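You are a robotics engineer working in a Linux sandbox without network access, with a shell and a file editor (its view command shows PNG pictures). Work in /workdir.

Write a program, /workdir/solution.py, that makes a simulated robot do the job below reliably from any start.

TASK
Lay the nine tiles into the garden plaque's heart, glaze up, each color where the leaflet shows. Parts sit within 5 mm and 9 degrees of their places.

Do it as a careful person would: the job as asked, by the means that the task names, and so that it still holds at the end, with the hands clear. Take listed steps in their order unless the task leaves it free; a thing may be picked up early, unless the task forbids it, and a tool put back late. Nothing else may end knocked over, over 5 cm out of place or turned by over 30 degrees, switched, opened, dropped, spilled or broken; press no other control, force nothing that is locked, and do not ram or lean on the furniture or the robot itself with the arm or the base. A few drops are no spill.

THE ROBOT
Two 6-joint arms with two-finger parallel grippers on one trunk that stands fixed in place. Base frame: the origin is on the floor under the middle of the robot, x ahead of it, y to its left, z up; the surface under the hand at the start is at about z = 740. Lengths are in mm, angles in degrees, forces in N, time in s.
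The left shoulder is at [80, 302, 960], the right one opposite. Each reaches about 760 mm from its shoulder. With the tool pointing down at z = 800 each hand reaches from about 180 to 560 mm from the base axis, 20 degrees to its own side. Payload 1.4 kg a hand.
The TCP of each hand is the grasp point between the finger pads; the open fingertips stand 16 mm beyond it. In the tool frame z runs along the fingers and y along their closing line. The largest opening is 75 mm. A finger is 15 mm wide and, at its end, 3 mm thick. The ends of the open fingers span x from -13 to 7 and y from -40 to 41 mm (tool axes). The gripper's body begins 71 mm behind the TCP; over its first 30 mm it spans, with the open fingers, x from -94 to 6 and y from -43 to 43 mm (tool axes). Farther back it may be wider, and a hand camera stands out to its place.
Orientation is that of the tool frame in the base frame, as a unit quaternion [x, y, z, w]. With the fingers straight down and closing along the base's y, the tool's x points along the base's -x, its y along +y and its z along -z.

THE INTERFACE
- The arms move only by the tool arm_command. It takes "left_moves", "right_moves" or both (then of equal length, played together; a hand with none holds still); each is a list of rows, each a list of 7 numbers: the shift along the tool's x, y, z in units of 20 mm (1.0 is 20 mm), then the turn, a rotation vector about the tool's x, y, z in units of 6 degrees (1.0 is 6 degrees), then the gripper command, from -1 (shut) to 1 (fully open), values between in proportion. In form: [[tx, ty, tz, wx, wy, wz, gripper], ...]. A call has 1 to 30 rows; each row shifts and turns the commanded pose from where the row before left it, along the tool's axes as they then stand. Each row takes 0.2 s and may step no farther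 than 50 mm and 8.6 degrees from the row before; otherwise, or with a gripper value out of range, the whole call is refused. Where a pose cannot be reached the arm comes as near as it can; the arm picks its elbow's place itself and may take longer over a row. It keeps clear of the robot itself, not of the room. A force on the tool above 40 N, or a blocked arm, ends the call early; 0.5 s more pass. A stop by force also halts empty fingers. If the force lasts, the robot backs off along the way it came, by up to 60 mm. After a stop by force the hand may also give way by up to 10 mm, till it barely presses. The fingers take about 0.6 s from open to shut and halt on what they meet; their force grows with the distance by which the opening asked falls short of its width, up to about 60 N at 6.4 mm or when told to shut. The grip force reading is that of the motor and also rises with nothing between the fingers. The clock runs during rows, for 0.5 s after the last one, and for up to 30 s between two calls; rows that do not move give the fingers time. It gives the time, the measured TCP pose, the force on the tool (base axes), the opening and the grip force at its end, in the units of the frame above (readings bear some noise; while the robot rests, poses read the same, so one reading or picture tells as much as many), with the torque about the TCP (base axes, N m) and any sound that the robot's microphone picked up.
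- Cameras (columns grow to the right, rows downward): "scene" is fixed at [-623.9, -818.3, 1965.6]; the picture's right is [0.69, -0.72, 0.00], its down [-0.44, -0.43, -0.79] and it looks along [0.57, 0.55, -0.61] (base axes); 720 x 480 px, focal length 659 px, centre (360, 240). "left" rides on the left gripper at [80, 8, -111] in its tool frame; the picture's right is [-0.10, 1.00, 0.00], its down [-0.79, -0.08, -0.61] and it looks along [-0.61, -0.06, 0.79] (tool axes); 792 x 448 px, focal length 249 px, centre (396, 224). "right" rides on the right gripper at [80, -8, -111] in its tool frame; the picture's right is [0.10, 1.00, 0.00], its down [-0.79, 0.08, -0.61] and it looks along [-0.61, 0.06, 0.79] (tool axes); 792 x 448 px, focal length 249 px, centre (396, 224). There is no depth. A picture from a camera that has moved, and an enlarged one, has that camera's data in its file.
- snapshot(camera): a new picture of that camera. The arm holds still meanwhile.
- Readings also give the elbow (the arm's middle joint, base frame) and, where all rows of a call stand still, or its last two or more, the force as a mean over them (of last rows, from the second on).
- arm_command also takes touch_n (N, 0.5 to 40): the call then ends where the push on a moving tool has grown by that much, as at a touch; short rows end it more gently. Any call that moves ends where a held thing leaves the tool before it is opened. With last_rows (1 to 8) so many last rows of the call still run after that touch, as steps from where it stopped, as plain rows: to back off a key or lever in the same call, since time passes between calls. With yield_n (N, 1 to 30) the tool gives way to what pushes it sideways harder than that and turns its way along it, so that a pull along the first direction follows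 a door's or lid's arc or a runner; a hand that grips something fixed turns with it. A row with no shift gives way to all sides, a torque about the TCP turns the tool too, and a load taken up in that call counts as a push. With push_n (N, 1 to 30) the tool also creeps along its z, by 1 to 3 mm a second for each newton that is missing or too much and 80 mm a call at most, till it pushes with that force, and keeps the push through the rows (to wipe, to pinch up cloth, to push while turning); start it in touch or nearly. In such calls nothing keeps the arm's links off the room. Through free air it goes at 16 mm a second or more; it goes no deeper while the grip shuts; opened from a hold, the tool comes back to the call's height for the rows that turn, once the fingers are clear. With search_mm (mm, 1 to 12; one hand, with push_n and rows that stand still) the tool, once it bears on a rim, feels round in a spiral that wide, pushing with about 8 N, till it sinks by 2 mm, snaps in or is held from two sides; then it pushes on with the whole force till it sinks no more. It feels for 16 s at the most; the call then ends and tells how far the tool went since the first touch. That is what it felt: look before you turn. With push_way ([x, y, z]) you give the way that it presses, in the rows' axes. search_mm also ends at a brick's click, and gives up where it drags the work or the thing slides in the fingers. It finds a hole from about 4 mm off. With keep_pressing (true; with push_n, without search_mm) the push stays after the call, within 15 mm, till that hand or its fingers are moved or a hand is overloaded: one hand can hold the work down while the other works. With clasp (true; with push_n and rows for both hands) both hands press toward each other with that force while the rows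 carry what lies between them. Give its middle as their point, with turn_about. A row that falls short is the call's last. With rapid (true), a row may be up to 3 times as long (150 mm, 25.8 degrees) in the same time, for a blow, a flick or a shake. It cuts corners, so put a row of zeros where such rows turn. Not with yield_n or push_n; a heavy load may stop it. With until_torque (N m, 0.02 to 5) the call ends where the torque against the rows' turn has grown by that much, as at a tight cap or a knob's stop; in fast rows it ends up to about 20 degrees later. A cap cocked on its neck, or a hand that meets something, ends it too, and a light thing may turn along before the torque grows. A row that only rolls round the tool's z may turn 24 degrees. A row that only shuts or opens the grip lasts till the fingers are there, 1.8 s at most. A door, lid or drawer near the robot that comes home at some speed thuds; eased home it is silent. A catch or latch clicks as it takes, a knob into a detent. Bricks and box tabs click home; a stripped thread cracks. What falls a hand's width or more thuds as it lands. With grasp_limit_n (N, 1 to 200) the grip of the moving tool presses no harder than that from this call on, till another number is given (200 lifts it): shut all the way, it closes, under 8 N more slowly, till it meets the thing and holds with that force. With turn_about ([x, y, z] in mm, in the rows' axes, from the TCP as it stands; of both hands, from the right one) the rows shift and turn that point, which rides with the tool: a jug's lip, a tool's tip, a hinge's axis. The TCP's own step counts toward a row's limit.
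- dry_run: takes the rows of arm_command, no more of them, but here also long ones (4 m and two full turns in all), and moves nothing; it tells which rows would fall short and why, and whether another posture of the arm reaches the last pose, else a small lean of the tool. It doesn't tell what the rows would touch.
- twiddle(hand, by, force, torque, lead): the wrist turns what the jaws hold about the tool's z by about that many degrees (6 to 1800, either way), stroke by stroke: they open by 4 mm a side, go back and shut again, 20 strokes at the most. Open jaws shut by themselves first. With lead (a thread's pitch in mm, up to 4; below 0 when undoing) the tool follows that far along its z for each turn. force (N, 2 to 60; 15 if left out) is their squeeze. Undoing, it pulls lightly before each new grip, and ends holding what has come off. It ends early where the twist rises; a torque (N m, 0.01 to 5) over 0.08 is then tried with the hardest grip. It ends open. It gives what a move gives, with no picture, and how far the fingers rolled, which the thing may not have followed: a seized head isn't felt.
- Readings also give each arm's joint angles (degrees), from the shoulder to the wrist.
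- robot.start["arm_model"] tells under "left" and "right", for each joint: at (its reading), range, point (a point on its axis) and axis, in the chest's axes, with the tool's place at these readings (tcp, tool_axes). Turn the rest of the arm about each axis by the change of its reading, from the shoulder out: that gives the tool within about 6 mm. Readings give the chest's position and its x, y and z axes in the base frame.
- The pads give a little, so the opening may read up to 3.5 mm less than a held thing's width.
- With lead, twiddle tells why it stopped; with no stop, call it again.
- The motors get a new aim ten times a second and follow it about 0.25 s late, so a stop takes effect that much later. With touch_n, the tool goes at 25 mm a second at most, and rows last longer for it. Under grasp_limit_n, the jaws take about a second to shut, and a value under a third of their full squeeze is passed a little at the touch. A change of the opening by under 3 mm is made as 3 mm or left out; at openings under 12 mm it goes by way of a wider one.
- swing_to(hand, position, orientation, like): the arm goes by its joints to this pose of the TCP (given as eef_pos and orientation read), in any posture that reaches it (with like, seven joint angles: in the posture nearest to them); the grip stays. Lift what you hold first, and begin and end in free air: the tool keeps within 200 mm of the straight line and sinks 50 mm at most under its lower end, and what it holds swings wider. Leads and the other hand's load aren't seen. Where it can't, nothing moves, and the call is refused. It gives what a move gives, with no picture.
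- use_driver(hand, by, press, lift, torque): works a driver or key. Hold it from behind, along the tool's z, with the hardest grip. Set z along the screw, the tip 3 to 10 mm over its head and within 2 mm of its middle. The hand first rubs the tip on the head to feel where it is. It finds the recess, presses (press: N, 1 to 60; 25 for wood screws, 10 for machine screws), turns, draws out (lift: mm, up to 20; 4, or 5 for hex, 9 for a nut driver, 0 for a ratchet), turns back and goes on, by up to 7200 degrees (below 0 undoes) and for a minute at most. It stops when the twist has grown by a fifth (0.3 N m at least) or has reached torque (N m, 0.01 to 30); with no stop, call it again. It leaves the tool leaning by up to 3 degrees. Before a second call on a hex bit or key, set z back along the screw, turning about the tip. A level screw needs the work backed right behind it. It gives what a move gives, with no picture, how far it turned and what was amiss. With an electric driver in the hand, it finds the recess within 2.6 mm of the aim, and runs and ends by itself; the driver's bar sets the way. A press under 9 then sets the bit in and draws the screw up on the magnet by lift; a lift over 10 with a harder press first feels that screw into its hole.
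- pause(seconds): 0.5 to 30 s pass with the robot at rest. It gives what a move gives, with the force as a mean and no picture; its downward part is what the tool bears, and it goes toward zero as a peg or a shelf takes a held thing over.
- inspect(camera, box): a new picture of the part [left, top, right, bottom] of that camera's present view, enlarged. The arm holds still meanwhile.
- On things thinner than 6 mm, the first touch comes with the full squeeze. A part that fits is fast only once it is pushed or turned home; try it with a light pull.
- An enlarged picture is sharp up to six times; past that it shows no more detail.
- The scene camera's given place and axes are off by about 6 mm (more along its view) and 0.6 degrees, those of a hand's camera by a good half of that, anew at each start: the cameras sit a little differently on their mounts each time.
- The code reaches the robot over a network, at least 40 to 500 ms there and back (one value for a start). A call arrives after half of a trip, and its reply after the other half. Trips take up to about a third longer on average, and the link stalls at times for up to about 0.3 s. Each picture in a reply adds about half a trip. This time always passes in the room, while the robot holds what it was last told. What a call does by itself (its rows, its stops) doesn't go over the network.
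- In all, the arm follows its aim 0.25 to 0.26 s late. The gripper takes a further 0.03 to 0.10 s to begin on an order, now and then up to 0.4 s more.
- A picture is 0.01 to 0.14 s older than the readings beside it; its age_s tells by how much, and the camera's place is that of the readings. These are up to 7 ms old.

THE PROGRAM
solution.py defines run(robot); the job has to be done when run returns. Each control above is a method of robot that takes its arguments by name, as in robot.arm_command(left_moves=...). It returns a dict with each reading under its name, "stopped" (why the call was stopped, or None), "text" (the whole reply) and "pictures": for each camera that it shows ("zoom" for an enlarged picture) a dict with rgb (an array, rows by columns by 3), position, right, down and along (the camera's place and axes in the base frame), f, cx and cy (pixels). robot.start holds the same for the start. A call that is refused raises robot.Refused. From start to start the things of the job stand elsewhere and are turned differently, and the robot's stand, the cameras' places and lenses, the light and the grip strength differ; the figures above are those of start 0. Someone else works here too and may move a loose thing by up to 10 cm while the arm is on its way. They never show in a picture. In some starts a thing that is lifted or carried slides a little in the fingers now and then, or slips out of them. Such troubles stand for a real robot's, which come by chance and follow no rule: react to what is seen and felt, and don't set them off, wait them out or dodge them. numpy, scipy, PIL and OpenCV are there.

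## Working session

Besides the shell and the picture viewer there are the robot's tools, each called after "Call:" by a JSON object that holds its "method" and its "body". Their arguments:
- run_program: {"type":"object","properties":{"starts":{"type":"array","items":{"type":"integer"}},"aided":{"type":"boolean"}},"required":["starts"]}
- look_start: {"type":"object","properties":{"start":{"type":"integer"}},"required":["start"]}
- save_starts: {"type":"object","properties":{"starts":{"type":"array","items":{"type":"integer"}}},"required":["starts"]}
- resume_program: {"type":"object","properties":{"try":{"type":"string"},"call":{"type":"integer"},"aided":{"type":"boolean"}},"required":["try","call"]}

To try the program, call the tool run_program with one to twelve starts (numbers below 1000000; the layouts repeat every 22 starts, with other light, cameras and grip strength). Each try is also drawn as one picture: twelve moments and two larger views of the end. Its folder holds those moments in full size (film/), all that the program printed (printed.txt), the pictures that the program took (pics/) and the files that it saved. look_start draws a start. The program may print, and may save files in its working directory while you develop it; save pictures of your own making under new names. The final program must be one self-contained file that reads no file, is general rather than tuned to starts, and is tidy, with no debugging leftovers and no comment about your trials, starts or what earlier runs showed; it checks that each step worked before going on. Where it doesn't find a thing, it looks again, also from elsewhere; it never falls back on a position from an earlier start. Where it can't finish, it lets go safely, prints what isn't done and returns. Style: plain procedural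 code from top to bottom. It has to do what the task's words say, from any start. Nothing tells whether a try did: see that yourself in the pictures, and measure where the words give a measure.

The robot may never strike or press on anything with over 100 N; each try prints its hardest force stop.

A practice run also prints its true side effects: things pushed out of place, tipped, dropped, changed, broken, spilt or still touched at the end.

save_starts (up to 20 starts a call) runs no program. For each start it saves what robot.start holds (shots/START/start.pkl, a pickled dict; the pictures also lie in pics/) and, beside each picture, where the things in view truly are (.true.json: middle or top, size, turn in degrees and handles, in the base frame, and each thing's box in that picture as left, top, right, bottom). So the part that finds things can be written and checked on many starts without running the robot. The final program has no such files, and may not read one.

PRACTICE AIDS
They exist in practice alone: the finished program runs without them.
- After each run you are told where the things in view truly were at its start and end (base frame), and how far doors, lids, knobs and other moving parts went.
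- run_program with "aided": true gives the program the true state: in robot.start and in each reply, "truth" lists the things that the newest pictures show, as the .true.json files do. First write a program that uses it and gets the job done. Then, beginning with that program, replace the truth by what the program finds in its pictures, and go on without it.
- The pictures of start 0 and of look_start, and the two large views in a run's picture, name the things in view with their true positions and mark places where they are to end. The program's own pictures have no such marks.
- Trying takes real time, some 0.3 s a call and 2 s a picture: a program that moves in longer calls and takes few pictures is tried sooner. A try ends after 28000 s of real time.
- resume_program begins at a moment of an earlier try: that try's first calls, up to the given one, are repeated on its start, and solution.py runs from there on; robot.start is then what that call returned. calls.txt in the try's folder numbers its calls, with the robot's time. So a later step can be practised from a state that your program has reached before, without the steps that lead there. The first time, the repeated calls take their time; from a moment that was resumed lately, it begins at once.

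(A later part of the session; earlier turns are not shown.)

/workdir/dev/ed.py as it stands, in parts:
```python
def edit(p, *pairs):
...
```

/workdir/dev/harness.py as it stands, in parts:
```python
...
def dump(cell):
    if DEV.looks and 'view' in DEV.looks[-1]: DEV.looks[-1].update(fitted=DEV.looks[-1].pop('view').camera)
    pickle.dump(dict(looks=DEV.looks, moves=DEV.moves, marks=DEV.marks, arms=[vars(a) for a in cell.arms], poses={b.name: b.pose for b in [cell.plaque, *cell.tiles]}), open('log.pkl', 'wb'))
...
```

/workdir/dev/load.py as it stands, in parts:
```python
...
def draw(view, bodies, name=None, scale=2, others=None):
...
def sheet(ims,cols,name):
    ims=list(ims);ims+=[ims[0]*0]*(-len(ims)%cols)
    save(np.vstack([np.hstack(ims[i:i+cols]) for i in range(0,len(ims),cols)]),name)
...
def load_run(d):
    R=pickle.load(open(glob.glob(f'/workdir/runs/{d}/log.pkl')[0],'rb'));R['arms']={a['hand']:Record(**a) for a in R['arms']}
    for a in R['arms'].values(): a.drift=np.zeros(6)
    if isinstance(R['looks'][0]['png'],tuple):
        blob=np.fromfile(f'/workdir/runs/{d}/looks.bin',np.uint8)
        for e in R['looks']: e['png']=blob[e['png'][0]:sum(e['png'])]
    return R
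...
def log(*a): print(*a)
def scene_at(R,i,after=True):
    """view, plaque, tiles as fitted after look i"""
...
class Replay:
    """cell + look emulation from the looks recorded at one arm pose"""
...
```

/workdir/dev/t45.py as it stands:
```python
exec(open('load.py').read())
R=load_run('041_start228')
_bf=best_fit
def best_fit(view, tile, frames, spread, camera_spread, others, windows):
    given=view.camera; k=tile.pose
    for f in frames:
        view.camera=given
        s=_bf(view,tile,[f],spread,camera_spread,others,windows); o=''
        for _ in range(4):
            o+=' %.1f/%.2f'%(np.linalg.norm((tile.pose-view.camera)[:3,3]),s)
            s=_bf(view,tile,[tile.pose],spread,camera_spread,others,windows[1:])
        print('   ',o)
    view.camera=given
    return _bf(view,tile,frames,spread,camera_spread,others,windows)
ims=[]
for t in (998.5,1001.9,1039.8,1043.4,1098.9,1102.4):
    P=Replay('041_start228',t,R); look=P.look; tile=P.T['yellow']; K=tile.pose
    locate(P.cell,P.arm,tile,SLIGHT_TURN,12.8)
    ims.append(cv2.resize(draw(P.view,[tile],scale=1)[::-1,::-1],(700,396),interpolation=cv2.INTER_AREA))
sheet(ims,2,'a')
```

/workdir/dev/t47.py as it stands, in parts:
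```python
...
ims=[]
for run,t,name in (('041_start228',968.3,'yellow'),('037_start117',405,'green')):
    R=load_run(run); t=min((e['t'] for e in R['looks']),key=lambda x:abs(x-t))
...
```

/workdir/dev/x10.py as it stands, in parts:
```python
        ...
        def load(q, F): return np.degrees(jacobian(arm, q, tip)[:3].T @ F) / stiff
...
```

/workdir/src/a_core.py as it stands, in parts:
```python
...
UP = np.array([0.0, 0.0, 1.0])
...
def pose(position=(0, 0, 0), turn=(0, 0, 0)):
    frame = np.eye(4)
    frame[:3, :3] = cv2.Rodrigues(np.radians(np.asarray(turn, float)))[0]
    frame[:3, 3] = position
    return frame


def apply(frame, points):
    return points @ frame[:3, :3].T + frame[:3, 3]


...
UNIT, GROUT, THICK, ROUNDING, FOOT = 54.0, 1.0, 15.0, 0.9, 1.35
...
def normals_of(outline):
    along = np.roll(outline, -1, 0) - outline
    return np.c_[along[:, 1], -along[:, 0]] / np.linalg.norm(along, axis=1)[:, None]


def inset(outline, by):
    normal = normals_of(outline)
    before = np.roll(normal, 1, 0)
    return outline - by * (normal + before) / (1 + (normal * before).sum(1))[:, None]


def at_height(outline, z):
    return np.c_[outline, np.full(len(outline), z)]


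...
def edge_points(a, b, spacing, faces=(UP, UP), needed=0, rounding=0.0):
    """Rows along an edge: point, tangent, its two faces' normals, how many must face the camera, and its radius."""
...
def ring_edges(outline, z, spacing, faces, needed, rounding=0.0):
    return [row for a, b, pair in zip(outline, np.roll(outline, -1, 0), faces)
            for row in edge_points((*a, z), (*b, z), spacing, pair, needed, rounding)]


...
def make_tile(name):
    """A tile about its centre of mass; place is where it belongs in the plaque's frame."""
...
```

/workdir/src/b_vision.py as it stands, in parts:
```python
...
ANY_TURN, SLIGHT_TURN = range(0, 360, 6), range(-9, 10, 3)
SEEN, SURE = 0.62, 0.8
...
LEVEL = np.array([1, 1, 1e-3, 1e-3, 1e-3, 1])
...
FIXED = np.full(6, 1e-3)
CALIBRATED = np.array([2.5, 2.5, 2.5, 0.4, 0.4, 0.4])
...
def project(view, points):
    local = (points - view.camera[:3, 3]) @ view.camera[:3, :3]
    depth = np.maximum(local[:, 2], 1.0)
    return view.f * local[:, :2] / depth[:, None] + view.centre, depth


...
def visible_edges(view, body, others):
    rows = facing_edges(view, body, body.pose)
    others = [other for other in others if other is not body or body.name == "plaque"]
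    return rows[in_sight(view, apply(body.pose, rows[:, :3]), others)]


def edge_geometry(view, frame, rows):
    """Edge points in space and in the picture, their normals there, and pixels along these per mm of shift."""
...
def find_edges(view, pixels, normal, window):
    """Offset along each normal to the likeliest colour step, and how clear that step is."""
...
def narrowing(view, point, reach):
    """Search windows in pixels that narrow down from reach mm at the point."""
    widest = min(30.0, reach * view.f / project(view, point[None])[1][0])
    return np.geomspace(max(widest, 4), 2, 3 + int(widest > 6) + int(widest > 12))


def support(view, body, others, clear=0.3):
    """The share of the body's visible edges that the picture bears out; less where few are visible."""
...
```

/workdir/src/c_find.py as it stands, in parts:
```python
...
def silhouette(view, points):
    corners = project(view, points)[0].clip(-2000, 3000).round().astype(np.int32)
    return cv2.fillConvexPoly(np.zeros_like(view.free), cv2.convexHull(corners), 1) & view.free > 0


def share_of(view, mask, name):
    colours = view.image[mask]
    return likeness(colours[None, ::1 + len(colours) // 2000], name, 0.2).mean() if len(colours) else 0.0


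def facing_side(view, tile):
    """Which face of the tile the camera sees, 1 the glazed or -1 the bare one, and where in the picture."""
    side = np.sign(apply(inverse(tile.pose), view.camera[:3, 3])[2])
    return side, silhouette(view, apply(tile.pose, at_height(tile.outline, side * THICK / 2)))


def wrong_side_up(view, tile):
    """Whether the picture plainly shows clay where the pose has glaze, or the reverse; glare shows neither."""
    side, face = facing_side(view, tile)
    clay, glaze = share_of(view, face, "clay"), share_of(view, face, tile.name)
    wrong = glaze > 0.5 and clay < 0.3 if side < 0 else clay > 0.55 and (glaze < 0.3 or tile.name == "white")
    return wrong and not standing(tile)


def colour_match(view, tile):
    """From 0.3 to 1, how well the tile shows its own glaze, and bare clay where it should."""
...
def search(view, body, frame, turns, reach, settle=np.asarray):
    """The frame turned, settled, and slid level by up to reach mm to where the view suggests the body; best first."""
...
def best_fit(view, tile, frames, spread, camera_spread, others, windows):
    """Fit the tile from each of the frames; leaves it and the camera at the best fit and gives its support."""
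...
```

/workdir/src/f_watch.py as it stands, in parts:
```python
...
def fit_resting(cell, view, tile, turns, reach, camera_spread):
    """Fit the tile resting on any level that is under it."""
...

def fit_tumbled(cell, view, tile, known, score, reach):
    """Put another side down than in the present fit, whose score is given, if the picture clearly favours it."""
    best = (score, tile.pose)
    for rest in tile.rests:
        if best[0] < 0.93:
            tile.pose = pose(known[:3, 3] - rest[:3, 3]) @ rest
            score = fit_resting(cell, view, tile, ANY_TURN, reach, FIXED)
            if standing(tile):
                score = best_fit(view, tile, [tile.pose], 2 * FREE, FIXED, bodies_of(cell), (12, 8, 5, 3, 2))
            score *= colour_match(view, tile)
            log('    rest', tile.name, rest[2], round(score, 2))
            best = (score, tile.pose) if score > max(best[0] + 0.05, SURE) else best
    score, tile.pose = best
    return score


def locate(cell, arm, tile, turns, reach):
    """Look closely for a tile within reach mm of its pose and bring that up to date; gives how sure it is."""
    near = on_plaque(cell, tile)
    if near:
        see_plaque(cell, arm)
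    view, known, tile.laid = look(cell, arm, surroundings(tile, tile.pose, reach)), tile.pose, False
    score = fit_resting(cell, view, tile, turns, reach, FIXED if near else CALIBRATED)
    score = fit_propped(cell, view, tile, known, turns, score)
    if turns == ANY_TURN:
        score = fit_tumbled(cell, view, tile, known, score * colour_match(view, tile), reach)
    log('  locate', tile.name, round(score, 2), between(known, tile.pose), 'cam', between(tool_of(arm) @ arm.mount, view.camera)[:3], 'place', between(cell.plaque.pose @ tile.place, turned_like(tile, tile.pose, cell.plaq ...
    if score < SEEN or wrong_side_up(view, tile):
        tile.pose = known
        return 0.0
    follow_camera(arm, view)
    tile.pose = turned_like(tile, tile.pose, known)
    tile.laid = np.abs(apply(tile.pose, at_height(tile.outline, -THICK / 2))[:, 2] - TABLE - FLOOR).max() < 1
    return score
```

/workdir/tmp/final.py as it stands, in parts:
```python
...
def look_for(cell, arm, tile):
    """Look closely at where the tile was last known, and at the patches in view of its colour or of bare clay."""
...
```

```bash
cd /workdir/dev; cat load.py; cat x20.py; cat harness.py; diff ../tmp/src_040/a_core.py ../src/a_core.py | head -80
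```

```text
import glob,pickle,json,time,sys,os
for _f in sorted(glob.glob('/workdir/src/[a-w]_*.py')): exec(compile(open(_f).read(),_f,'exec'),globals())
np.set_printoptions(precision=2,suppress=True,linewidth=190)
def camera_of(p):
    out = np.eye(4)
    out[:3] = np.c_[p["right"], p["down"], p["along"], p["position"]]
    out[:3, :3] = Rotation.from_matrix(out[:3, :3]).as_matrix()
    return out
def draw(view, bodies, name=None, scale=2, others=None):
    im = cv2.resize(view.image.astype(np.uint8), None, fx=scale, fy=scale, interpolation=cv2.INTER_CUBIC)
    bodies=[b for b in bodies if b.pose is not None]
    for body in bodies:
        rows = visible_edges(view, body, [b for b in (others or bodies) if b.name!='fingers'])
        if not len(rows): continue
        _, pixels, normal, _ = edge_geometry(view, body.pose, rows)
        offset, weight = find_edges(view, pixels, normal, 3)
        for u, o, w in zip(pixels, offset, weight):
            cv2.circle(im, tuple(((u + .5) * scale).astype(int)), 1, (0, 255, 0) if abs(o) < 1.2 and w > .3 else (255, 0, 0), -1)
    if name: save(im,name)
    return im
def save(im,name): cv2.imwrite('/workdir/tmp/' + name + '.png', np.ascontiguousarray(im[..., ::-1]))
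def sheet(ims,cols,name):
    ims=list(ims);ims+=[ims[0]*0]*(-len(ims)%cols)
    save(np.vstack([np.hstack(ims[i:i+cols]) for i in range(0,len(ims),cols)]),name)
def truth(s):
    T={}
    for c in('scene','left','right'):
        for t in json.load(open(f'/workdir/shots/{s%22}/pics/000_{c}.true.json'))['things']: T[t['name'].split()[0] if 'tile' in t['name'] else t['name']]=t
    return T
def load_run(d):
    R=pickle.load(open(glob.glob(f'/workdir/runs/{d}/log.pkl')[0],'rb'));R['arms']={a['hand']:Record(**a) for a in R['arms']}
    for a in R['arms'].values(): a.drift=np.zeros(6)
    if isinstance(R['looks'][0]['png'],tuple):
        blob=np.fromfile(f'/workdir/runs/{d}/looks.bin',np.uint8)
        for e in R['looks']: e['png']=blob[e['png'][0]:sum(e['png'])]
    return R
def view_of(R,i,final=True):
    e=R['looks'][i];arm=R['arms'][e['hand']]
    cam=tool_at(arm,e['q'])@arm.mount if final else e['camera']
    return make_view(dict(rgb=cv2.imdecode(e['png'],1)[...,::-1] if e.get('jpg') else cv2.imdecode(e['png'],1),f=e['f'],cx=e['centre'][0]+.5,cy=e['centre'][1]+.5),cam,cam@inverse(arm.mount if final else e['mount']),e['width'])

def log(*a): print(*a)
def scene_at(R,i,after=True):
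    """view, plaque, tiles as fitted after look i"""
    v=view_of(R,i,False);e=R['looks'][i]
    if after: v.camera=e['fitted']
    P=(R['looks'][i+1]['poses'] if i+1<len(R['looks']) else R['poses']) if after else e['poses']
    B=[make_plaque()]+[make_tile(n) for n in PATTERN]
    for b in B: b.pose=P[b.name]; b.laid=b.name in e['laid']
    if e['held'] and after:
        n=R['looks'][min(i+1,len(R['looks'])-1)]
        for b in B:
            if b.name==e['held']: b.pose=v.camera@inverse(e['mount'])@(n['hold'] if n['hand']==e['hand'] else e['hold'])
    return v,B
def show(run,ids,cols=2,marks=True):
    R=load_run(run);ims=[]
    for i in ids:
        v,B=scene_at(R,i);im=draw(v,B if marks else [],scale=1)
        im=np.ascontiguousarray(cv2.resize(im,(792,448))[::-1,::-1]);cv2.putText(im,str(i),(5,25),0,.8,(255,255,0),2);ims.append(im)
    sheet(ims,cols,'a')
def moves(run,t0,t1):
    R=load_run(run)
    for m in R['moves']:
        if t0<=m['t']<=t1:
            a=R['arms'][m['hand']];a.drift=np.zeros(6)
            print('%.1f %-18s n%2d'%(m['t'],m['by'][:18],m['n']),'z %.1f aimz %.1f'%(tool_at(a,m['q'])[2,3],tool_at(a,m['aim'])[2,3]),'dq',m['q']-m['q0'],'lead',m['aim']-m['q'],'F',np.array(m['force']))
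    print(m['q'])

def nominal_mount(hand):
    s = SIDE[hand]
    along, right = (v / np.linalg.norm(v) for v in (np.array([-80, -8 * s, 104]), np.array([-0.1 * s, 1, 0])))
    frame = pose((80, 8 * s, -111))
    frame[:3, :3] = np.c_[right, np.cross(along, right), along]
    return frame



def pick(R,t,k=0):
    return max(i for i,e in enumerate(R['looks']) if e['t']<=t+0.06)+k
def gallery(items,cols=2,marks=True,size=(792,448)):
    ims=[];cache={}
    for run,t,k in items:
        R=cache.get(run) or cache.setdefault(run,load_run(run));i=pick(R,t,k) if t is not None else k
        v,B=scene_at(R,i);im=draw(v,B if marks else [],scale=1)
        im=np.ascontiguousarray(cv2.resize(im,size,interpolation=cv2.INTER_AREA)[::-1,::-1]);cv2.putText(im,'%s #%d t%d'%(run[-3:],i,R['looks'][i]['t']),(5,25),0,.7,(255,255,0),2);ims.append(im)
    sheet(ims,cols,'a')

class Replay:
    """cell + look emulation from the looks recorded at one arm pose"""
    def __init__(self,run,t,R=None):
        self.R=R=R or load_run(run); i=pick(R,t); e=R['looks'][i]
        self.ids=[j for j,x in enumerate(R['looks']) if x['hand']==e['hand'] and abs(x['t']-e['t'])<0.01]
        first=R['looks'][self.ids[0]]; self.truth=e['truth']
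        B=[make_plaque()]+[make_tile(n) for n in PATTERN]
        for b in B: b.pose=first['poses'][b.name]; b.laid=b.name in first['laid']; b.lost=b.pose is None
        arms=[copy(a) for a in R['arms'].values()]
        for a in arms: a.failures=[]; a.goal=None; a.held=None; a.drift=np.zeros(6)
        self.arm=arm=[a for a in arms if a.hand==e['hand']][0]; arm.q=e['q']; arm.width=e['width']; arm.mount=e['mount']
        arm.drift=between(tool_of(arm),first['camera']@inverse(arm.mount))
        self.cell=Record(arms=arms,plaque=B[0],tiles=B[1:],charted=np.ones(np.array(MAP_SHAPE)//4,bool),survey=[]); self.T={b.name:b for b in B}
    def look(self,cell,arm,around=None):
        best=None
        for j in self.ids:
            v=view_of(self.R,j,False); v.camera=tool_of(arm)@arm.mount
            if around is None: key=-v.f
            else:
                px=project(v,around.mean(0)+0.72*(around-around.mean(0)))[0]
                key=(round(((px>0)&(px<(792,448))).all(1).mean(),1),v.f)
            if best is None or key>best[0]: best=(key,v)
        self.view=best[1]
        return best[1]

LIMIT = 2400
_lay, _set_down = lay, set_down
DEV.rng, DEV.drops = None, {}
def sabotage(cell, arm, where, laying):
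    if DEV.rng is None:
        DEV.rng = np.random.default_rng(int(abs(cell.robot.start['left_eef_pos'][0] * 100 + cell.robot.start['right_eef_pos'][1] * 10) + cell.robot.start['pictures']['left']['rgb'].sum()))
        DEV.drops = dict(zip(DEV.rng.choice(list(PATTERN), 3, replace=False), ['lift', 'carry', DEV.rng.choice(['lift', 'late', 'hover'])]))
    tile, rng = arm.held, DEV.rng
    if tile.name not in DEV.drops or not laying and DEV.drops[tile.name] != 'lift': return
    kind = DEV.drops.pop(tile.name)
    here = tool_of(arm)
    goal = shifted(where, (RELEASE + HOVER + 5 if laying else CARRY) * UP)
    goal = min((goal @ inverse(arm.hold @ pose(turn=(0, 0, t))) for t in tile.turns), key=lambda g: strain(arm, g))
    share = dict(lift=0, carry=rng.uniform(0.1, 0.9), late=rng.uniform(0.8, 1), hover=1)[kind]
    a, b = swing_coordinates(arm, here), swing_coordinates(arm, goal)
    tool = swing_pose(arm, *(a + (b - a) * share))
    tilted = tool @ pose(turn=(0, rng.uniform(-22, 22), 0))
    tool = tilted if strain(arm, tilted) < 6 else tool
    low = min(apply(tool @ arm.hold, tile.corners)[:, 2].min() - 40, apply(tool, hand_points(60))[:, 2].min() - 42)
    tool = shifted(tool, max(0, TABLE - low) * UP)
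    travel(cell, arm, tool)
    log('SETBACK sabotage', kind, tile.name, (tool[:2, 3] - cell.plaque.pose[:2, 3]).round())
    set_fingers(cell, arm, arm.width + 7)
    rise(cell, arm, tool[2, 3] + 20)
    set_fingers(cell, arm, 0)
    raise Setback('dropped')
def lay(cell, arm):
    sabotage(cell, arm, place_of(cell, arm.held), True)
    _lay(cell, arm)
def set_down(cell, arm, stop):
    if abs(stop[2, 2]) > 0.9: sabotage(cell, arm, stop, False)
    _set_down(cell, arm, stop)


# ==== dev harness
import resource, pickle, time, traceback
from copy import deepcopy
np.set_printoptions(precision=2, suppress=True, linewidth=200)
DEV = Record(looks=[], file=open('log.txt', 'w'), t=0.0, truth=None, reply=None, calls=0, moves=[], marks={}, off={})
def log(*a):
    print('%6.1f' % DEV.t, *a, file=DEV.file, flush=True)
class Spy:
    def __init__(self, robot):
        self.r, self.start, self.Refused = robot, robot.start, robot.Refused
    def __getattr__(self, name):
        def call(**kw):
            reply = getattr(self.r, name)(**kw)
            DEV.calls += 1
            DEV.t = reply.get('time_s', DEV.t)
            if reply.get('truth') is not None: DEV.truth = reply['truth']
            if name == 'arm_command':
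                DEV.reply = reply
                extra = [l for l in reply['text'].split('\n') if not l.startswith(('left_', 'right_', 'chest', 'time_s')) and 'joints allow' not in l and 'stops so far' not in l]
                if reply['stopped'] or extra: log('TEXT', reply['stopped'], extra)
            return reply
        return call
_look, _send = look, send
def send(cell, arm, aims, **kw):
    q, aim = arm.q, arm.aim
    _send(cell, arm, aims, **kw)
    DEV.moves.append(dict(t=DEV.t, call=DEV.calls, hand=arm.hand, q0=q, aim0=aim, q=arm.q, aim=arm.aim, n=len(aims), width=arm.width, force=DEV.reply[arm.hand + '_ft_force'], by=traceback.extract_stack()[-2].name + '/' + traceback.extract_stack()[-3].name))
BIN = open('looks.bin', 'wb')
def stash(data):
    at = BIN.tell(); BIN.write(data.tobytes()); BIN.flush()
    return at, len(data)
def look(cell, arm, around=None):
    view = _look(cell, arm, around)
    DEV.looks.append(dict(t=DEV.t, call=DEV.calls, hand=arm.hand, q=arm.q.copy(), width=arm.width, f=view.f, centre=view.centre, camera=view.camera,
        mount=arm.mount, png=stash(cv2.imencode('.jpg', view.image[..., ::-1], [cv2.IMWRITE_JPEG_QUALITY, 98, cv2.IMWRITE_JPEG_SAMPLING_FACTOR, cv2.IMWRITE_JPEG_SAMPLING_FACTOR_444])[1]), jpg=True, truth=DEV.truth, view=view,
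        poses={b.name: b.pose for b in [cell.plaque, *cell.tiles]}, laid=[t.name for t in cell.tiles if t.laid], held=arm.held and arm.held.name, hold=arm.hold))
    if len(DEV.looks) > 1 and 'view' in DEV.looks[-2]:
        DEV.looks[-2].update(fitted=DEV.looks[-2].pop('view').camera)
    log('look', len(DEV.looks) - 1, arm.hand, 'f=%d' % view.f, 'call', DEV.calls)
    return view
def dump(cell):
    if DEV.looks and 'view' in DEV.looks[-1]: DEV.looks[-1].update(fitted=DEV.looks[-1].pop('view').camera)
    pickle.dump(dict(looks=DEV.looks, moves=DEV.moves, marks=DEV.marks, arms=[vars(a) for a in cell.arms], poses={b.name: b.pose for b in [cell.plaque, *cell.tiles]}), open('log.pkl', 'wb'))
def mark(cell, name):
    DEV.marks[DEV.calls] = deepcopy(dict(arms=cell.arms, plaque=cell.plaque, tiles=cell.tiles, charted=cell.charted, lenses={h: {k: v for k, v in p.items()} for h, p in cell.robot.start['pictures'].items()} if not DEV.marks else None))
    log('MARK', name, 'call', DEV.calls, 'cpu %.0f' % time.process_time(), 'mem %d' % (resource.getrusage(resource.RUSAGE_SELF).ru_maxrss / 1024))
def begin(cell):
    cell.robot = Spy(cell.robot); DEV.cell = cell
def resumed(robot, run, call):
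    marks = pickle.load(open('/workdir/runs/%s/log.pkl' % run, 'rb'))['marks']
    robot = Spy(robot); robot.start = dict(pictures=marks[min(marks)]['lenses']); DEV.calls = call
    m = marks[call]
    for a in m['arms']: a.gains = getattr(a, 'gains', np.ones(3))
    for a in m['arms']: a.goal, a.failures = None, []
    for t in m['tiles']: t.rests, t.brim = make_tile(t.name).rests, make_tile(t.name).brim
    DEV.cell = Record(robot=robot, arms=m['arms'], plaque=m['plaque'], tiles=m['tiles'], survey=[], charted=m['charted'])
    return DEV.cell
LIMIT = 2000
_advance, _run = advance, run
def advance(cell, tile):
    mark(cell, tile.name)
    assert DEV.t < LIMIT, 'dev time limit'
    return _advance(cell, tile)
def run(robot):
    try:
        _run(robot)
    except Exception:
        log(traceback.format_exc()); print('EXC', traceback.format_exc()[-300:])
    log('END cpu %.0f' % time.process_time(), 'mem %d' % (resource.getrusage(resource.RUSAGE_SELF).ru_maxrss / 1024))
    dump(DEV.cell)
208,210c208,210
< def tile_edges(outline):
<     """The rounded edges of the glazed body, and those of its bare foot."""
<     normals, core = at_height(normals_of(outline), 0), inset(outline, ROUNDING)
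---
> def tile_edges(outline, side):
>     """The rounded edges of the glazed body and those of its bare foot, as seen from the glaze or (-1) from the back."""
>     normals, core, foot = at_height(normals_of(outline), 0), inset(outline, ROUNDING), inset(outline, 0.8)
212,213c212,218
<     rows = wall_edges(core, low, high, 2.5, 1, ROUNDING)
<     rows += ring_edges(inset(outline, 0.8), -THICK / 2, 4, [[0.85 * n - 0.53 * UP] * 2 for n in normals], 1)
---
>     rows = ring_edges(core, high, 2.5, [(n, UP) for n in normals], 1, ROUNDING)
>     if side > 0:
>         rows += ring_edges(core, low, 2.5, [(n, -UP) for n in normals], 1, ROUNDING)
>         rows += ring_edges(foot, -THICK / 2, 4, [[0.85 * n - 0.53 * UP] * 2 for n in normals], 1)
>     else:
>         rows += ring_edges(foot, -THICK / 2, 2.5, [(n, -UP) for n in normals], 1)
>         rows += ring_edges(foot, FOOT - THICK / 2, 4, [(n, n) for n in normals], 1)
238,241c243,247
<     return Record(name=name, outline=outline, corners=corners, planes=hull_planes(corners), edges=tile_edges(outline),
<                   brim=outline_points(outline, 4)[0], turns=turns, rests=rests_of(outline, len(turns)), height=THICK / 2,
<                   radius=(moments["m00"] / np.pi) ** 0.5, place=pose((*(middle - TIP / 2 ** 0.5), FLOOR + THICK / 2)),
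<                   pose=None, laid=False, lost=True, steps=0, nudges=0, pulls=0)
---
>     return Record(name=name, outline=outline, corners=corners, planes=hull_planes(corners), turns=turns,
>                   edges=tile_edges(outline, 1), back_edges=tile_edges(outline, -1),
>                   brim=outline_points(outline, 4)[0], rests=rests_of(outline, len(turns)),
>                   place=pose((*(middle - TIP / 2 ** 0.5), FLOOR + THICK / 2)), radius=(moments["m00"] / np.pi) ** 0.5,
>                   height=THICK / 2, pose=None, laid=False, lost=True, steps=0, nudges=0, pulls=0)
```

```bash
cd /workdir/dev; cat > t48.py <<'E'
exec(open('load.py').read())
ims=[]
for run,t,name in (('041_start228',968.3,'yellow'),('037_start117',405,'green')):
    R=load_run(run); t=min((e['t'] for e in R['looks']),key=lambda x:abs(x-t))
    rp=Replay(run,t,R); look=rp.look; tile=rp.T[name]; tile.lost=True; tile.laid=False
    print([(j,round(R['looks'][j]['f'])) for j in rp.ids])
    j=max(rp.ids,key=lambda j:R['looks'][j]['f'])
    v,B=scene_at(R,rp.ids[-1]); T={b.name:b for b in B}; b=T[name]; print(b.pose)
    p=project(v,b.pose[None,:3,3])[0][0]; k=v.f/project(v,b.pose[None,:3,3])[1][0]; z=8/k; print(k)
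    for marks in (0,1):
        im=cv2.warpAffine(v.image,np.array([[-z,0,400+z*p[0]],[0,-z,300+z*p[1]]]),(800,600),flags=cv2.INTER_CUBIC)
        if marks:
            rows=visible_edges(v,b,B); _,px,n,_=edge_geometry(v,b.pose,rows); o,w=find_edges(v,px,n,3)
            for u,oo,ww in zip(px,o,w):
                cv2.circle(im,(int(400-z*(u[0]-p[0])),int(300-z*(u[1]-p[1]))),2,(0,255,0) if abs(oo)<1 and ww>.3 else (255,0,0),-1)
        ims.append(im)
sheet(ims,2,'a')
E
python3 t48.py
```

```text
[(140, 249), (141, 815), (142, 926)]
[[  0.09  -1.     0.   414.53]
 [ -1.    -0.09  -0.   -67.7 ]
 [  0.    -0.    -1.   747.5 ]
 [  0.     0.     0.     1.  ]]
3.537702965392729
[(47, 779)]
[[ -0.52   0.85  -0.   356.96]
 [  0.85   0.52  -0.   -18.46]
 [ -0.    -0.    -1.   747.5 ]
 [  0.     0.     0.     1.  ]]
5.27284906343731
```

View /workdir/tmp/a.png

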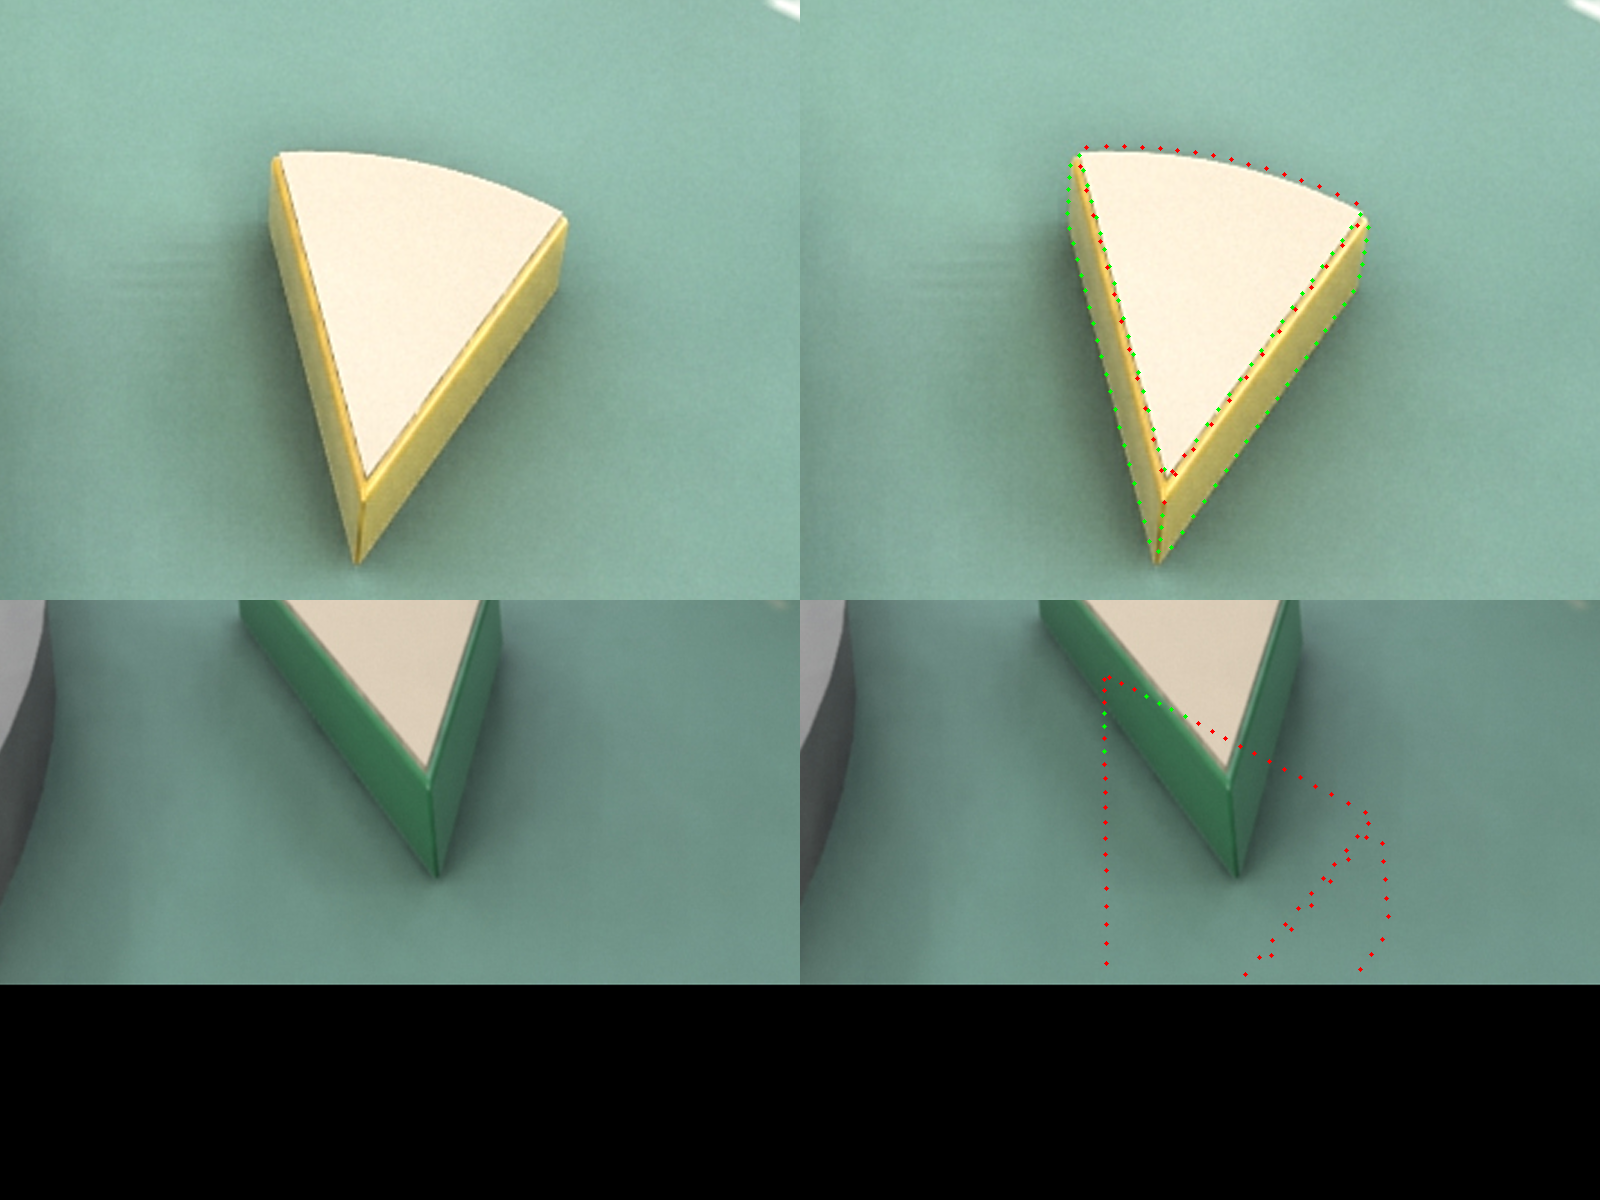

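```bash
cd /workdir/dev; cat > t49.py <<'E'
exec(open('load.py').read())
import re
cases=[]
for d in sorted(glob.glob('/workdir/runs/0[34]*')):
    if not os.path.exists(d+'/log.txt') or not os.path.exists(d+'/log.pkl'): continue
    last=None
    for l in open(d+'/log.txt'):
        m=re.search(r' look (\d+) \w+ f=(\d+)',l)
        if m: last=(int(m[1]),int(m[2]))
        m=re.search(r'locate (\w+) ([\d.]+) .*up -1.0',l)
        if m and float(m[2])>0.8 and last[1]>450: cases.append((d.split('/')[-1],last[0],m[1],last[1],float(m[2])))
print(len(cases))
out=[];cache={}
for run,i,name,f,s in cases:
    if run not in cache: cache={run:load_run(run)}
    R=cache[run]
    v,B=scene_at(R,i); T={b.name:b for b in B}
    if T[name].pose[2,2]>-0.9: continue
    out.append((run,i,name,v,{b.name:b.pose for b in B}))
    print(run,i,name,f,s,round(v.f/project(v,T[name].pose[None,:3,3])[1][0],1))
pickle.dump(out,open('/workdir/tmp/flipped.pkl','wb'))
E
python3 t49.py
```

```text
86
037_start112 146 pink 857 0.91 5.5
037_start112 147 pink 828 0.9 5.8
037_start112 151 pink 1013 0.91 3.6
037_start112 152 pink 790 0.94 5.2
037_start112 153 pink 871 0.89 6.1
037_start112 156 pink 1071 0.89 3.8
037_start112 157 pink 849 0.96 5.4
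037_start112 158 pink 808 0.96 5.6
037_start112 189 pink 798 0.95 5.6
037_start112 194 pink 975 0.88 4.0
037_start112 195 pink 798 0.97 5.2
037_start117 39 green 818 0.97 5.2
037_start117 40 green 871 0.9 5.9
037_start117 44 green 748 0.92 2.9
037_start117 45 green 790 0.87 5.3
037_start117 46 green 876 0.93 6.2
037_start117 50 green 814 0.97 3.0
037_start117 51 green 814 0.85 5.4
037_start125 126 purple 656 0.91 3.2
037_start125 127 purple 912 0.91 6.2
037_start125 128 purple 929 0.91 6.4
037_start125 130 purple 738 0.92 3.1
037_start125 132 purple 831 0.81 6.3
037_start125 134 purple 741 1.0 3.2
041_start228 142 yellow 925 0.99 3.5
041_start228 143 yellow 892 0.91 5.5
041_start228 144 yellow 1071 0.94 7.1
041_start228 146 yellow 785 0.94 3.0
041_start228 147 yellow 896 0.86 5.7
041_start228 148 yellow 985 0.92 6.8
041_start228 150 yellow 802 0.91 3.1
041_start228 152 yellow 937 0.88 6.2
041_start228 195 yellow 871 0.97 3.7
041_start228 196 yellow 906 0.83 5.6
041_start228 197 yellow 986 0.93 6.8
041_start228 199 yellow 675 0.98 3.0
041_start228 200 yellow 945 0.89 6.1
041_start228 201 yellow 975 0.88 6.6
041_start228 203 yellow 724 0.97 2.9
041_start228 204 yellow 912 0.86 5.5
041_start228 205 yellow 1021 0.88 6.8
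041_start228 207 yellow 656 0.93 2.9
041_start228 208 yellow 896 0.89 5.3
041_start228 209 yellow 1059 0.97 6.6
041_start228 211 yellow 675 0.96 2.8
041_start228 212 yellow 921 0.81 5.6
041_start228 213 yellow 978 0.85 6.7
041_start228 231 yellow 675 0.91 3.0
041_start228 232 yellow 714 0.94 3.1
041_start228 233 yellow 716 0.95 4.1
041_start228 234 yellow 696 0.95 2.2
041_start228 236 yellow 790 0.93 3.0
041_start228 237 yellow 899 0.89 5.7
041_start228 238 yellow 937 0.84 6.5
041_start228 240 yellow 842 0.92 3.3
041_start228 241 yellow 929 0.86 5.7
041_start228 242 yellow 1021 0.88 6.6
041_start228 246 yellow 741 0.91 3.1
041_start228 247 yellow 755 0.9 3.3
041_start228 248 yellow 753 0.88 3.3
041_start228 249 yellow 758 0.87 3.3
041_start228 266 yellow 646 0.84 3.1
041_start228 267 yellow 663 0.84 3.2
041_start228 268 yellow 763 0.86 4.4
041_start228 269 yellow 975 0.96 6.1
041_start228 270 yellow 1239 0.94 8.1
041_start228 272 yellow 790 0.88 3.0
041_start228 273 yellow 761 0.94 3.2
041_start228 274 yellow 769 0.92 3.2
041_start228 275 yellow 763 0.95 3.2
041_start228 276 yellow 814 0.86 4.6
041_start228 277 yellow 912 0.89 5.7
041_start228 278 yellow 1180 0.91 7.9
041_start228 286 yellow 680 0.82 4.5
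041_start228 288 yellow 769 0.83 4.3
041_start237 154 purple 884 0.96 5.5
```

```bash
cd /workdir/dev; cat > t50.py <<'E'
exec(open('load.py').read())
C=pickle.load(open('/workdir/tmp/flipped.pkl','rb'))
C=[c for k,c in enumerate(C) if c[2]!='yellow' or k%4==0]
def edges(outline,ins,foot,boundary):
    normals, core, ft = at_height(normals_of(outline), 0), inset(outline, ROUNDING), inset(outline, ins)
    low, high = foot + ROUNDING - THICK / 2, THICK / 2 - ROUNDING
    rows = ring_edges(core, high, 2.5, [(n, UP) for n in normals], 1, ROUNDING)
    rows += ring_edges(ft, -THICK / 2, 2.5, [(n, -UP) for n in normals], 1)
    if boundary: rows += ring_edges(ft, foot - THICK / 2, 4, [(n, n) for n in normals], 1)
    for corner, normal, before in zip(core, normals, np.roll(normals, 1, 0)):
        if normal @ before < 0.9:
            rows += edge_points((*corner, low), (*corner, high), 2.5, (normal, before), 1, ROUNDING)
    return np.array(rows)
for ins in 0.8,1.1,1.4,1.7,2.0:
  for foot,boundary in (1.35,0),(1.35,1),(0.8,1):
    S={}
    for run,i,name,v,P in C:
        t=make_tile(name); t.pose=P[name]; t.lost=False; t.back_edges=edges(t.outline,ins,foot,boundary); v=copy(v)
        for _ in range(2): s=best_fit(v,t,[t.pose],6*LEVEL,CALIBRATED,[],narrowing(v,t.pose[:3,3],2.5))
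        rows=visible_edges(v,t,[]); _,px,n,sl=edge_geometry(v,t.pose,rows); o,w=find_edges(v,px,n,3)
        S.setdefault(name,[]).append((s,np.median(np.abs(o))))
    print(ins,foot,boundary,{k:np.round(np.mean(x,0),2).tolist() for k,x in S.items()})
E
OMP_NUM_THREADS=1 python3 t50.py
```

```text
0.8 1.35 0 {'pink': [0.99, 0.14], 'green': [0.97, 0.11], 'purple': [0.96, 0.13], 'yellow': [0.96, 0.17]}
0.8 1.35 1 {'pink': [0.98, 0.16], 'green': [0.95, 0.12], 'purple': [0.93, 0.26], 'yellow': [0.92, 0.2]}
0.8 0.8 1 {'pink': [0.99, 0.18], 'green': [0.97, 0.1], 'purple': [0.94, 0.13], 'yellow': [0.96, 0.2]}
1.1 1.35 0 {'pink': [0.98, 0.16], 'green': [0.92, 0.16], 'purple': [0.99, 0.17], 'yellow': [0.96, 0.19]}
1.1 1.35 1 {'pink': [0.97, 0.19], 'green': [0.9, 0.2], 'purple': [0.99, 0.19], 'yellow': [0.95, 0.24]}
1.1 0.8 1 {'pink': [0.97, 0.2], 'green': [0.89, 0.21], 'purple': [0.97, 0.19], 'yellow': [0.94, 0.3]}
1.4 1.35 0 {'pink': [0.89, 0.15], 'green': [0.85, 0.21], 'purple': [0.85, 0.22], 'yellow': [0.81, 0.26]}
1.4 1.35 1 {'pink': [0.87, 0.34], 'green': [0.84, 0.22], 'purple': [0.89, 0.3], 'yellow': [0.83, 0.3]}
1.4 0.8 1 {'pink': [0.85, 0.26], 'green': [0.76, 0.24], 'purple': [0.89, 0.39], 'yellow': [0.85, 0.29]}
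1.7 1.35 0 {'pink': [0.72, 0.36], 'green': [0.71, 0.72], 'purple': [0.72, 0.56], 'yellow': [0.68, 0.67]}
1.7 1.35 1 {'pink': [0.75, 0.46], 'green': [0.74, 0.59], 'purple': [0.72, 0.63], 'yellow': [0.74, 0.73]}
1.7 0.8 1 {'pink': [0.8, 0.38], 'green': [0.68, 0.52], 'purple': [0.65, 0.84], 'yellow': [0.71, 0.72]}
2.0 1.35 0 {'pink': [0.64, 0.59], 'green': [0.68, 0.6], 'purple': [0.61, 1.24], 'yellow': [0.67, 0.83]}
2.0 1.35 1 {'pink': [0.7, 0.73], 'green': [0.63, 0.78], 'purple': [0.59, 1.44], 'yellow': [0.67, 0.96]}
2.0 0.8 1 {'pink': [0.65, 0.94], 'green': [0.61, 1.01], 'purple': [0.53, 1.91], 'yellow': [0.63, 1.22]}
```

```bash
cd /workdir/dev; sed -i 's/for ins in 0.8,1.1,1.4,1.7,2.0:/for ins in 0.7,0.8,0.9,1.0:/; s/for foot,boundary in .*/for foot,boundary in (1.35,0),(1.0,0):/' t50.py; OMP_NUM_THREADS=1 python3 t50.py
```

```text
0.7 1.35 0 {'pink': [0.99, 0.23], 'green': [0.98, 0.1], 'purple': [0.95, 0.19], 'yellow': [0.95, 0.21]}
0.7 1.0 0 {'pink': [0.99, 0.23], 'green': [0.98, 0.1], 'purple': [0.95, 0.2], 'yellow': [0.95, 0.21]}
0.8 1.35 0 {'pink': [0.99, 0.14], 'green': [0.97, 0.11], 'purple': [0.96, 0.13], 'yellow': [0.96, 0.17]}
0.8 1.0 0 {'pink': [0.99, 0.14], 'green': [0.98, 0.11], 'purple': [0.96, 0.12], 'yellow': [0.96, 0.17]}
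0.9 1.35 0 {'pink': [0.98, 0.08], 'green': [0.98, 0.17], 'purple': [0.99, 0.11], 'yellow': [0.95, 0.13]}
0.9 1.0 0 {'pink': [0.99, 0.08], 'green': [0.98, 0.17], 'purple': [0.99, 0.11], 'yellow': [0.95, 0.13]}
1.0 1.35 0 {'pink': [0.98, 0.09], 'green': [0.98, 0.15], 'purple': [0.99, 0.12], 'yellow': [0.94, 0.13]}
1.0 1.0 0 {'pink': [0.98, 0.09], 'green': [0.98, 0.15], 'purple': [0.99, 0.12], 'yellow': [0.94, 0.13]}
```

```bash
cd /workdir; cat > /tmp/e1.py <<'E'
import sys; sys.path.insert(0,'/workdir/dev')
from ed import edit
edit('src/a_core.py',
('''    normals, core, foot = at_height(normals_of(outline), 0), inset(outline, ROUNDING), inset(outline, 0.8)
''','''    normals, core = at_height(normals_of(outline), 0), inset(outline, ROUNDING)
'''),
('''        rows += ring_edges(foot, -THICK / 2, 4, [[0.85''','''        rows += ring_edges(core, -THICK / 2, 4, [[0.85'''),
('''        rows += ring_edges(foot, -THICK / 2, 2.5, [(n, -UP) for n in normals], 1)
        rows += ring_edges(foot, FOOT - THICK / 2, 4, [(n, n) for n in normals], 1)
''','''        rows += ring_edges(core, -THICK / 2, 2.5, [(n, -UP) for n in normals], 1)
'''))
edit('src/c_find.py',
('''    return side, silhouette(view, apply(tile.pose, at_height(tile.outline, side * THICK / 2)))
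''','''    return side, silhouette(view, apply(tile.pose, at_height(inset(tile.outline, 2), side * THICK / 2)))
'''),
('''clay > 0.55 and (glaze < 0.3 or tile.name == "white")''','''clay > 0.55 and (glaze < 0.35 or tile.name == "white")'''))
edit('src/f_watch.py',
('''def fit_tumbled(cell, view, tile, known, score, reach):
    """Put another side down than in the present fit, whose score is given, if the picture clearly favours it."""
    best = (score, tile.pose)
    for rest in tile.rests:
        if best[0] < 0.93:
            tile.pose = pose(known[:3, 3] - rest[:3, 3]) @ rest
            score = fit_resting(cell, view, tile, ANY_TURN, reach, FIXED)
''','''def fit_tumbled(cell, view, tile, known, score, reach, camera_spread):
    """Put another side down than in the present fit, whose score is given, if the picture clearly favours it."""
    best, given = (score, view.camera, tile.pose), view.camera
    for rest in tile.rests:
        if best[0] < 0.93:
            view.camera, tile.pose = given, pose(known[:3, 3] - rest[:3, 3]) @ rest
            score = fit_resting(cell, view, tile, ANY_TURN, reach, camera_spread)
'''),
('''            best = (score, tile.pose) if score > max(best[0] + 0.05, SURE) else best
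    score, tile.pose = best
''','''            best = (score, view.camera, tile.pose) if score > max(best[0] + 0.05, SURE) else best
    score, view.camera, tile.pose = best
'''),
('''    score = fit_resting(cell, view, tile, turns, reach, FIXED if near else CALIBRATED)
''','''    camera_spread = FIXED if near else CALIBRATED
    score = fit_resting(cell, view, tile, turns, reach, camera_spread)
'''),
('''score * colour_match(view, tile), reach)''','''score * colour_match(view, tile), reach, camera_spread)'''))
E
python3 /tmp/e1.py; cd dev; OMP_NUM_THREADS=1 python3 t47.py;  OMP_NUM_THREADS=1 python3 t45.py
```

```text
    rest yellow [0.  0.  1.  7.5] 0.86
    rest yellow [ 0.   0.  -1.   7.5] 0.79
    rest yellow [ 0.71  0.71  0.   12.52] 0.35
    rest yellow [-0.9   0.44  0.   17.63] 0.4
    rest yellow [-0.95  0.32  0.   17.63] 0.44
    rest yellow [-0.   -1.    0.   12.52] 0.32
  locate yellow 0.88 [  8.46 -10.95   0.    -0.    -0.   -39.71] cam [ 0.21 -0.26 -1.43] place  up 1.0
    rest yellow [0.  0.  1.  7.5] 0.3
    rest yellow [ 0.   0.  -1.   7.5] 0.99
  locate yellow 0.99 [ -18.42   -1.08   -0.   -132.86  121.44    0.  ] cam [-0.09 -0.08  1.62] place  up -1.0
-1.0 0.9378615 0.0011511697 [255. 243. 220.] [140, 141, 142]
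    rest green [0.  0.  1.  7.5] 0.11
    rest green [ 0.   0.  -1.   7.5] 0.33
    rest green [ 0.    1.    0.   16.86] 0.42
    rest green [-1.    0.    0.   16.86] 0.42
    rest green [ 0.71 -0.71  0.   11.92] 0.35
  locate green 0.07 [   0.37  -20.38    0.     -0.     -0.   -126.43] cam [-0.02 -0.39 -0.45] place  up 1.0
    rest green [0.  0.  1.  7.5] 0.23
    rest green [ 0.   0.  -1.   7.5] 0.96
  locate green 0.96 [ -13.41    4.09   -0.    -51.84 -172.37    0.  ] cam [0.01 0.28 0.83] place  up -1.0
-1.0 0.999977 0.0 [220. 205. 184.] [47]
     202.8/0.95 202.8/0.95 202.8/0.94 202.8/0.93
     202.8/0.95 202.8/0.95 202.8/0.94 202.8/0.93
     202.8/0.95 202.8/0.95 202.8/0.94 202.8/0.93
     202.8/0.95 202.8/0.95 202.8/0.94 202.8/0.93
  locate yellow 0.95 [-0.82 -1.82 -0.    0.    0.   -0.12] cam [0.14 0.32 1.38] place  up -1.0
     170.1/0.75 170.4/0.70 170.4/0.71 170.4/0.74
     164.5/0.99 164.5/0.99 164.4/0.99 164.4/0.99
     164.5/0.99 164.5/0.99 164.4/0.99 164.4/0.99
     164.5/0.99 164.5/0.99 164.4/0.99 164.4/0.99
  locate yellow 0.99 [ 1.92 -3.53 -0.   -0.   -0.   -0.01] cam [ 0.11 -0.82  0.95] place  up -1.0
     192.9/0.85 192.3/0.89 192.2/0.88 192.2/0.88
     199.3/0.98 199.4/0.98 199.4/0.98 199.4/0.98
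     199.3/0.98 199.4/0.98 199.4/0.98 199.4/0.98
     195.8/0.95 199.2/0.98 199.4/0.98 199.4/0.98
  locate yellow 0.98 [ 3.78  1.63  0.    0.   -0.   -0.58] cam [-0.22 -0.37  2.15] place  up -1.0
     156.9/0.69 157.0/0.77 156.5/0.78 156.9/0.67
     156.9/0.98 157.8/0.97 157.8/0.95 157.8/0.95
     157.0/0.97 157.8/0.97 157.8/0.95 157.8/0.98
     154.6/0.90 155.7/0.92 157.7/0.97 157.8/0.97
  locate yellow 0.98 [-0.57 -2.28 -0.   -0.    0.   -1.01] cam [-0.47 -0.78  2.1 ] place  up -1.0
     199.0/0.62 198.2/0.64 198.1/0.64 197.9/0.66
     200.3/0.94 200.2/0.94 200.1/0.94 200.1/0.94
     200.3/0.94 200.0/0.94 200.1/0.94 200.1/0.94
     200.3/0.94 200.1/0.94 200.1/0.94 200.1/0.94
  locate yellow 0.94 [ 1.38  1.3  -0.   -0.    0.   -0.4 ] cam [ 0.15  0.19 -2.  ] place  up -1.0
     167.0/0.87 167.3/0.87 167.2/0.87 167.2/0.87
     166.8/0.93 167.3/0.95 167.3/0.95 167.4/0.96
     162.4/0.86 162.6/0.92 162.3/0.98 161.6/0.98
     162.4/0.84 162.5/0.84 162.6/0.84 162.5/0.85
  locate yellow 0.93 [ 3.25 -1.51 -0.    0.    0.    0.51] cam [-0.81 -0.37  2.55] place  up -1.0
```

```bash
cd /workdir/dev; cat > t51.py <<'E'
exec(open('load.py').read())
_cm=colour_match; ims=[]
def colour_match(view,tile):
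    side,face=facing_side(view,tile); r=_cm(view,tile)
    print('      f',round(view.f),'side',side,'clay %.2f glaze %.2f'%(share_of(view,face,'clay'),share_of(view,face,tile.name)),'cm %.2f'%r, 'sup %.2f'%support(view,tile,[]))
    if len(ims)<4:
        im=draw(view,[tile],scale=4); p=project(view,tile.pose[None,:3,3])[0][0]*4
        ims.append(cv2.warpAffine(im,np.array([[-1,0,250+p[0]],[0,-1,250+p[1]]]),(500,500)))
    return r
run,t,name='041_start228',968.3,'yellow'
R=load_run(run); t=min((e['t'] for e in R['looks']),key=lambda x:abs(x-t))
rp=Replay(run,t,R); look=rp.look; tile=rp.T[name]; tile.lost=True; tile.laid=False
look_for(rp.cell,rp.arm,tile)
sheet(ims,4,'a')
E
OMP_NUM_THREADS=1 python3 t51.py
```

```text
      f 815 side 1.0 clay 0.06 glaze 0.00 cm 0.89 sup 0.98
      f 815 side 1.0 clay 0.06 glaze 0.00 cm 0.88 sup 0.97
    rest yellow [0.  0.  1.  7.5] 0.86
      f 815 side -1.0 clay 0.07 glaze 0.01 cm 1.00 sup 0.79
    rest yellow [ 0.   0.  -1.   7.5] 0.79
      f 815 side -1.0 clay 0.02 glaze 0.66 cm 0.63 sup 0.55
    rest yellow [ 0.71  0.71  0.   12.52] 0.35
      f 815 side -1.0 clay 0.00 glaze 0.09 cm 0.75 sup 0.54
    rest yellow [-0.9   0.44  0.   17.63] 0.4
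      f 815 side -1.0 clay 0.00 glaze 0.13 cm 0.75 sup 0.59
    rest yellow [-0.95  0.32  0.   17.63] 0.44
      f 815 side -1.0 clay 0.03 glaze 0.76 cm 0.61 sup 0.53
    rest yellow [-0.   -1.    0.   12.52] 0.32
  locate yellow 0.88 [  8.46 -10.95   0.    -0.    -0.   -39.71] cam [ 0.21 -0.26 -1.43] place  up 1.0
      f 926 side 1.0 clay 0.94 glaze 0.00 cm 0.30 sup 0.99
      f 926 side 1.0 clay 0.94 glaze 0.00 cm 0.30 sup 0.99
    rest yellow [0.  0.  1.  7.5] 0.3
      f 926 side -1.0 clay 0.94 glaze 0.00 cm 1.00 sup 0.99
    rest yellow [ 0.   0.  -1.   7.5] 0.99
  locate yellow 0.99 [ -18.42   -1.08   -0.   -132.86  121.44    0.  ] cam [-0.09 -0.08  1.62] place  up -1.0
```

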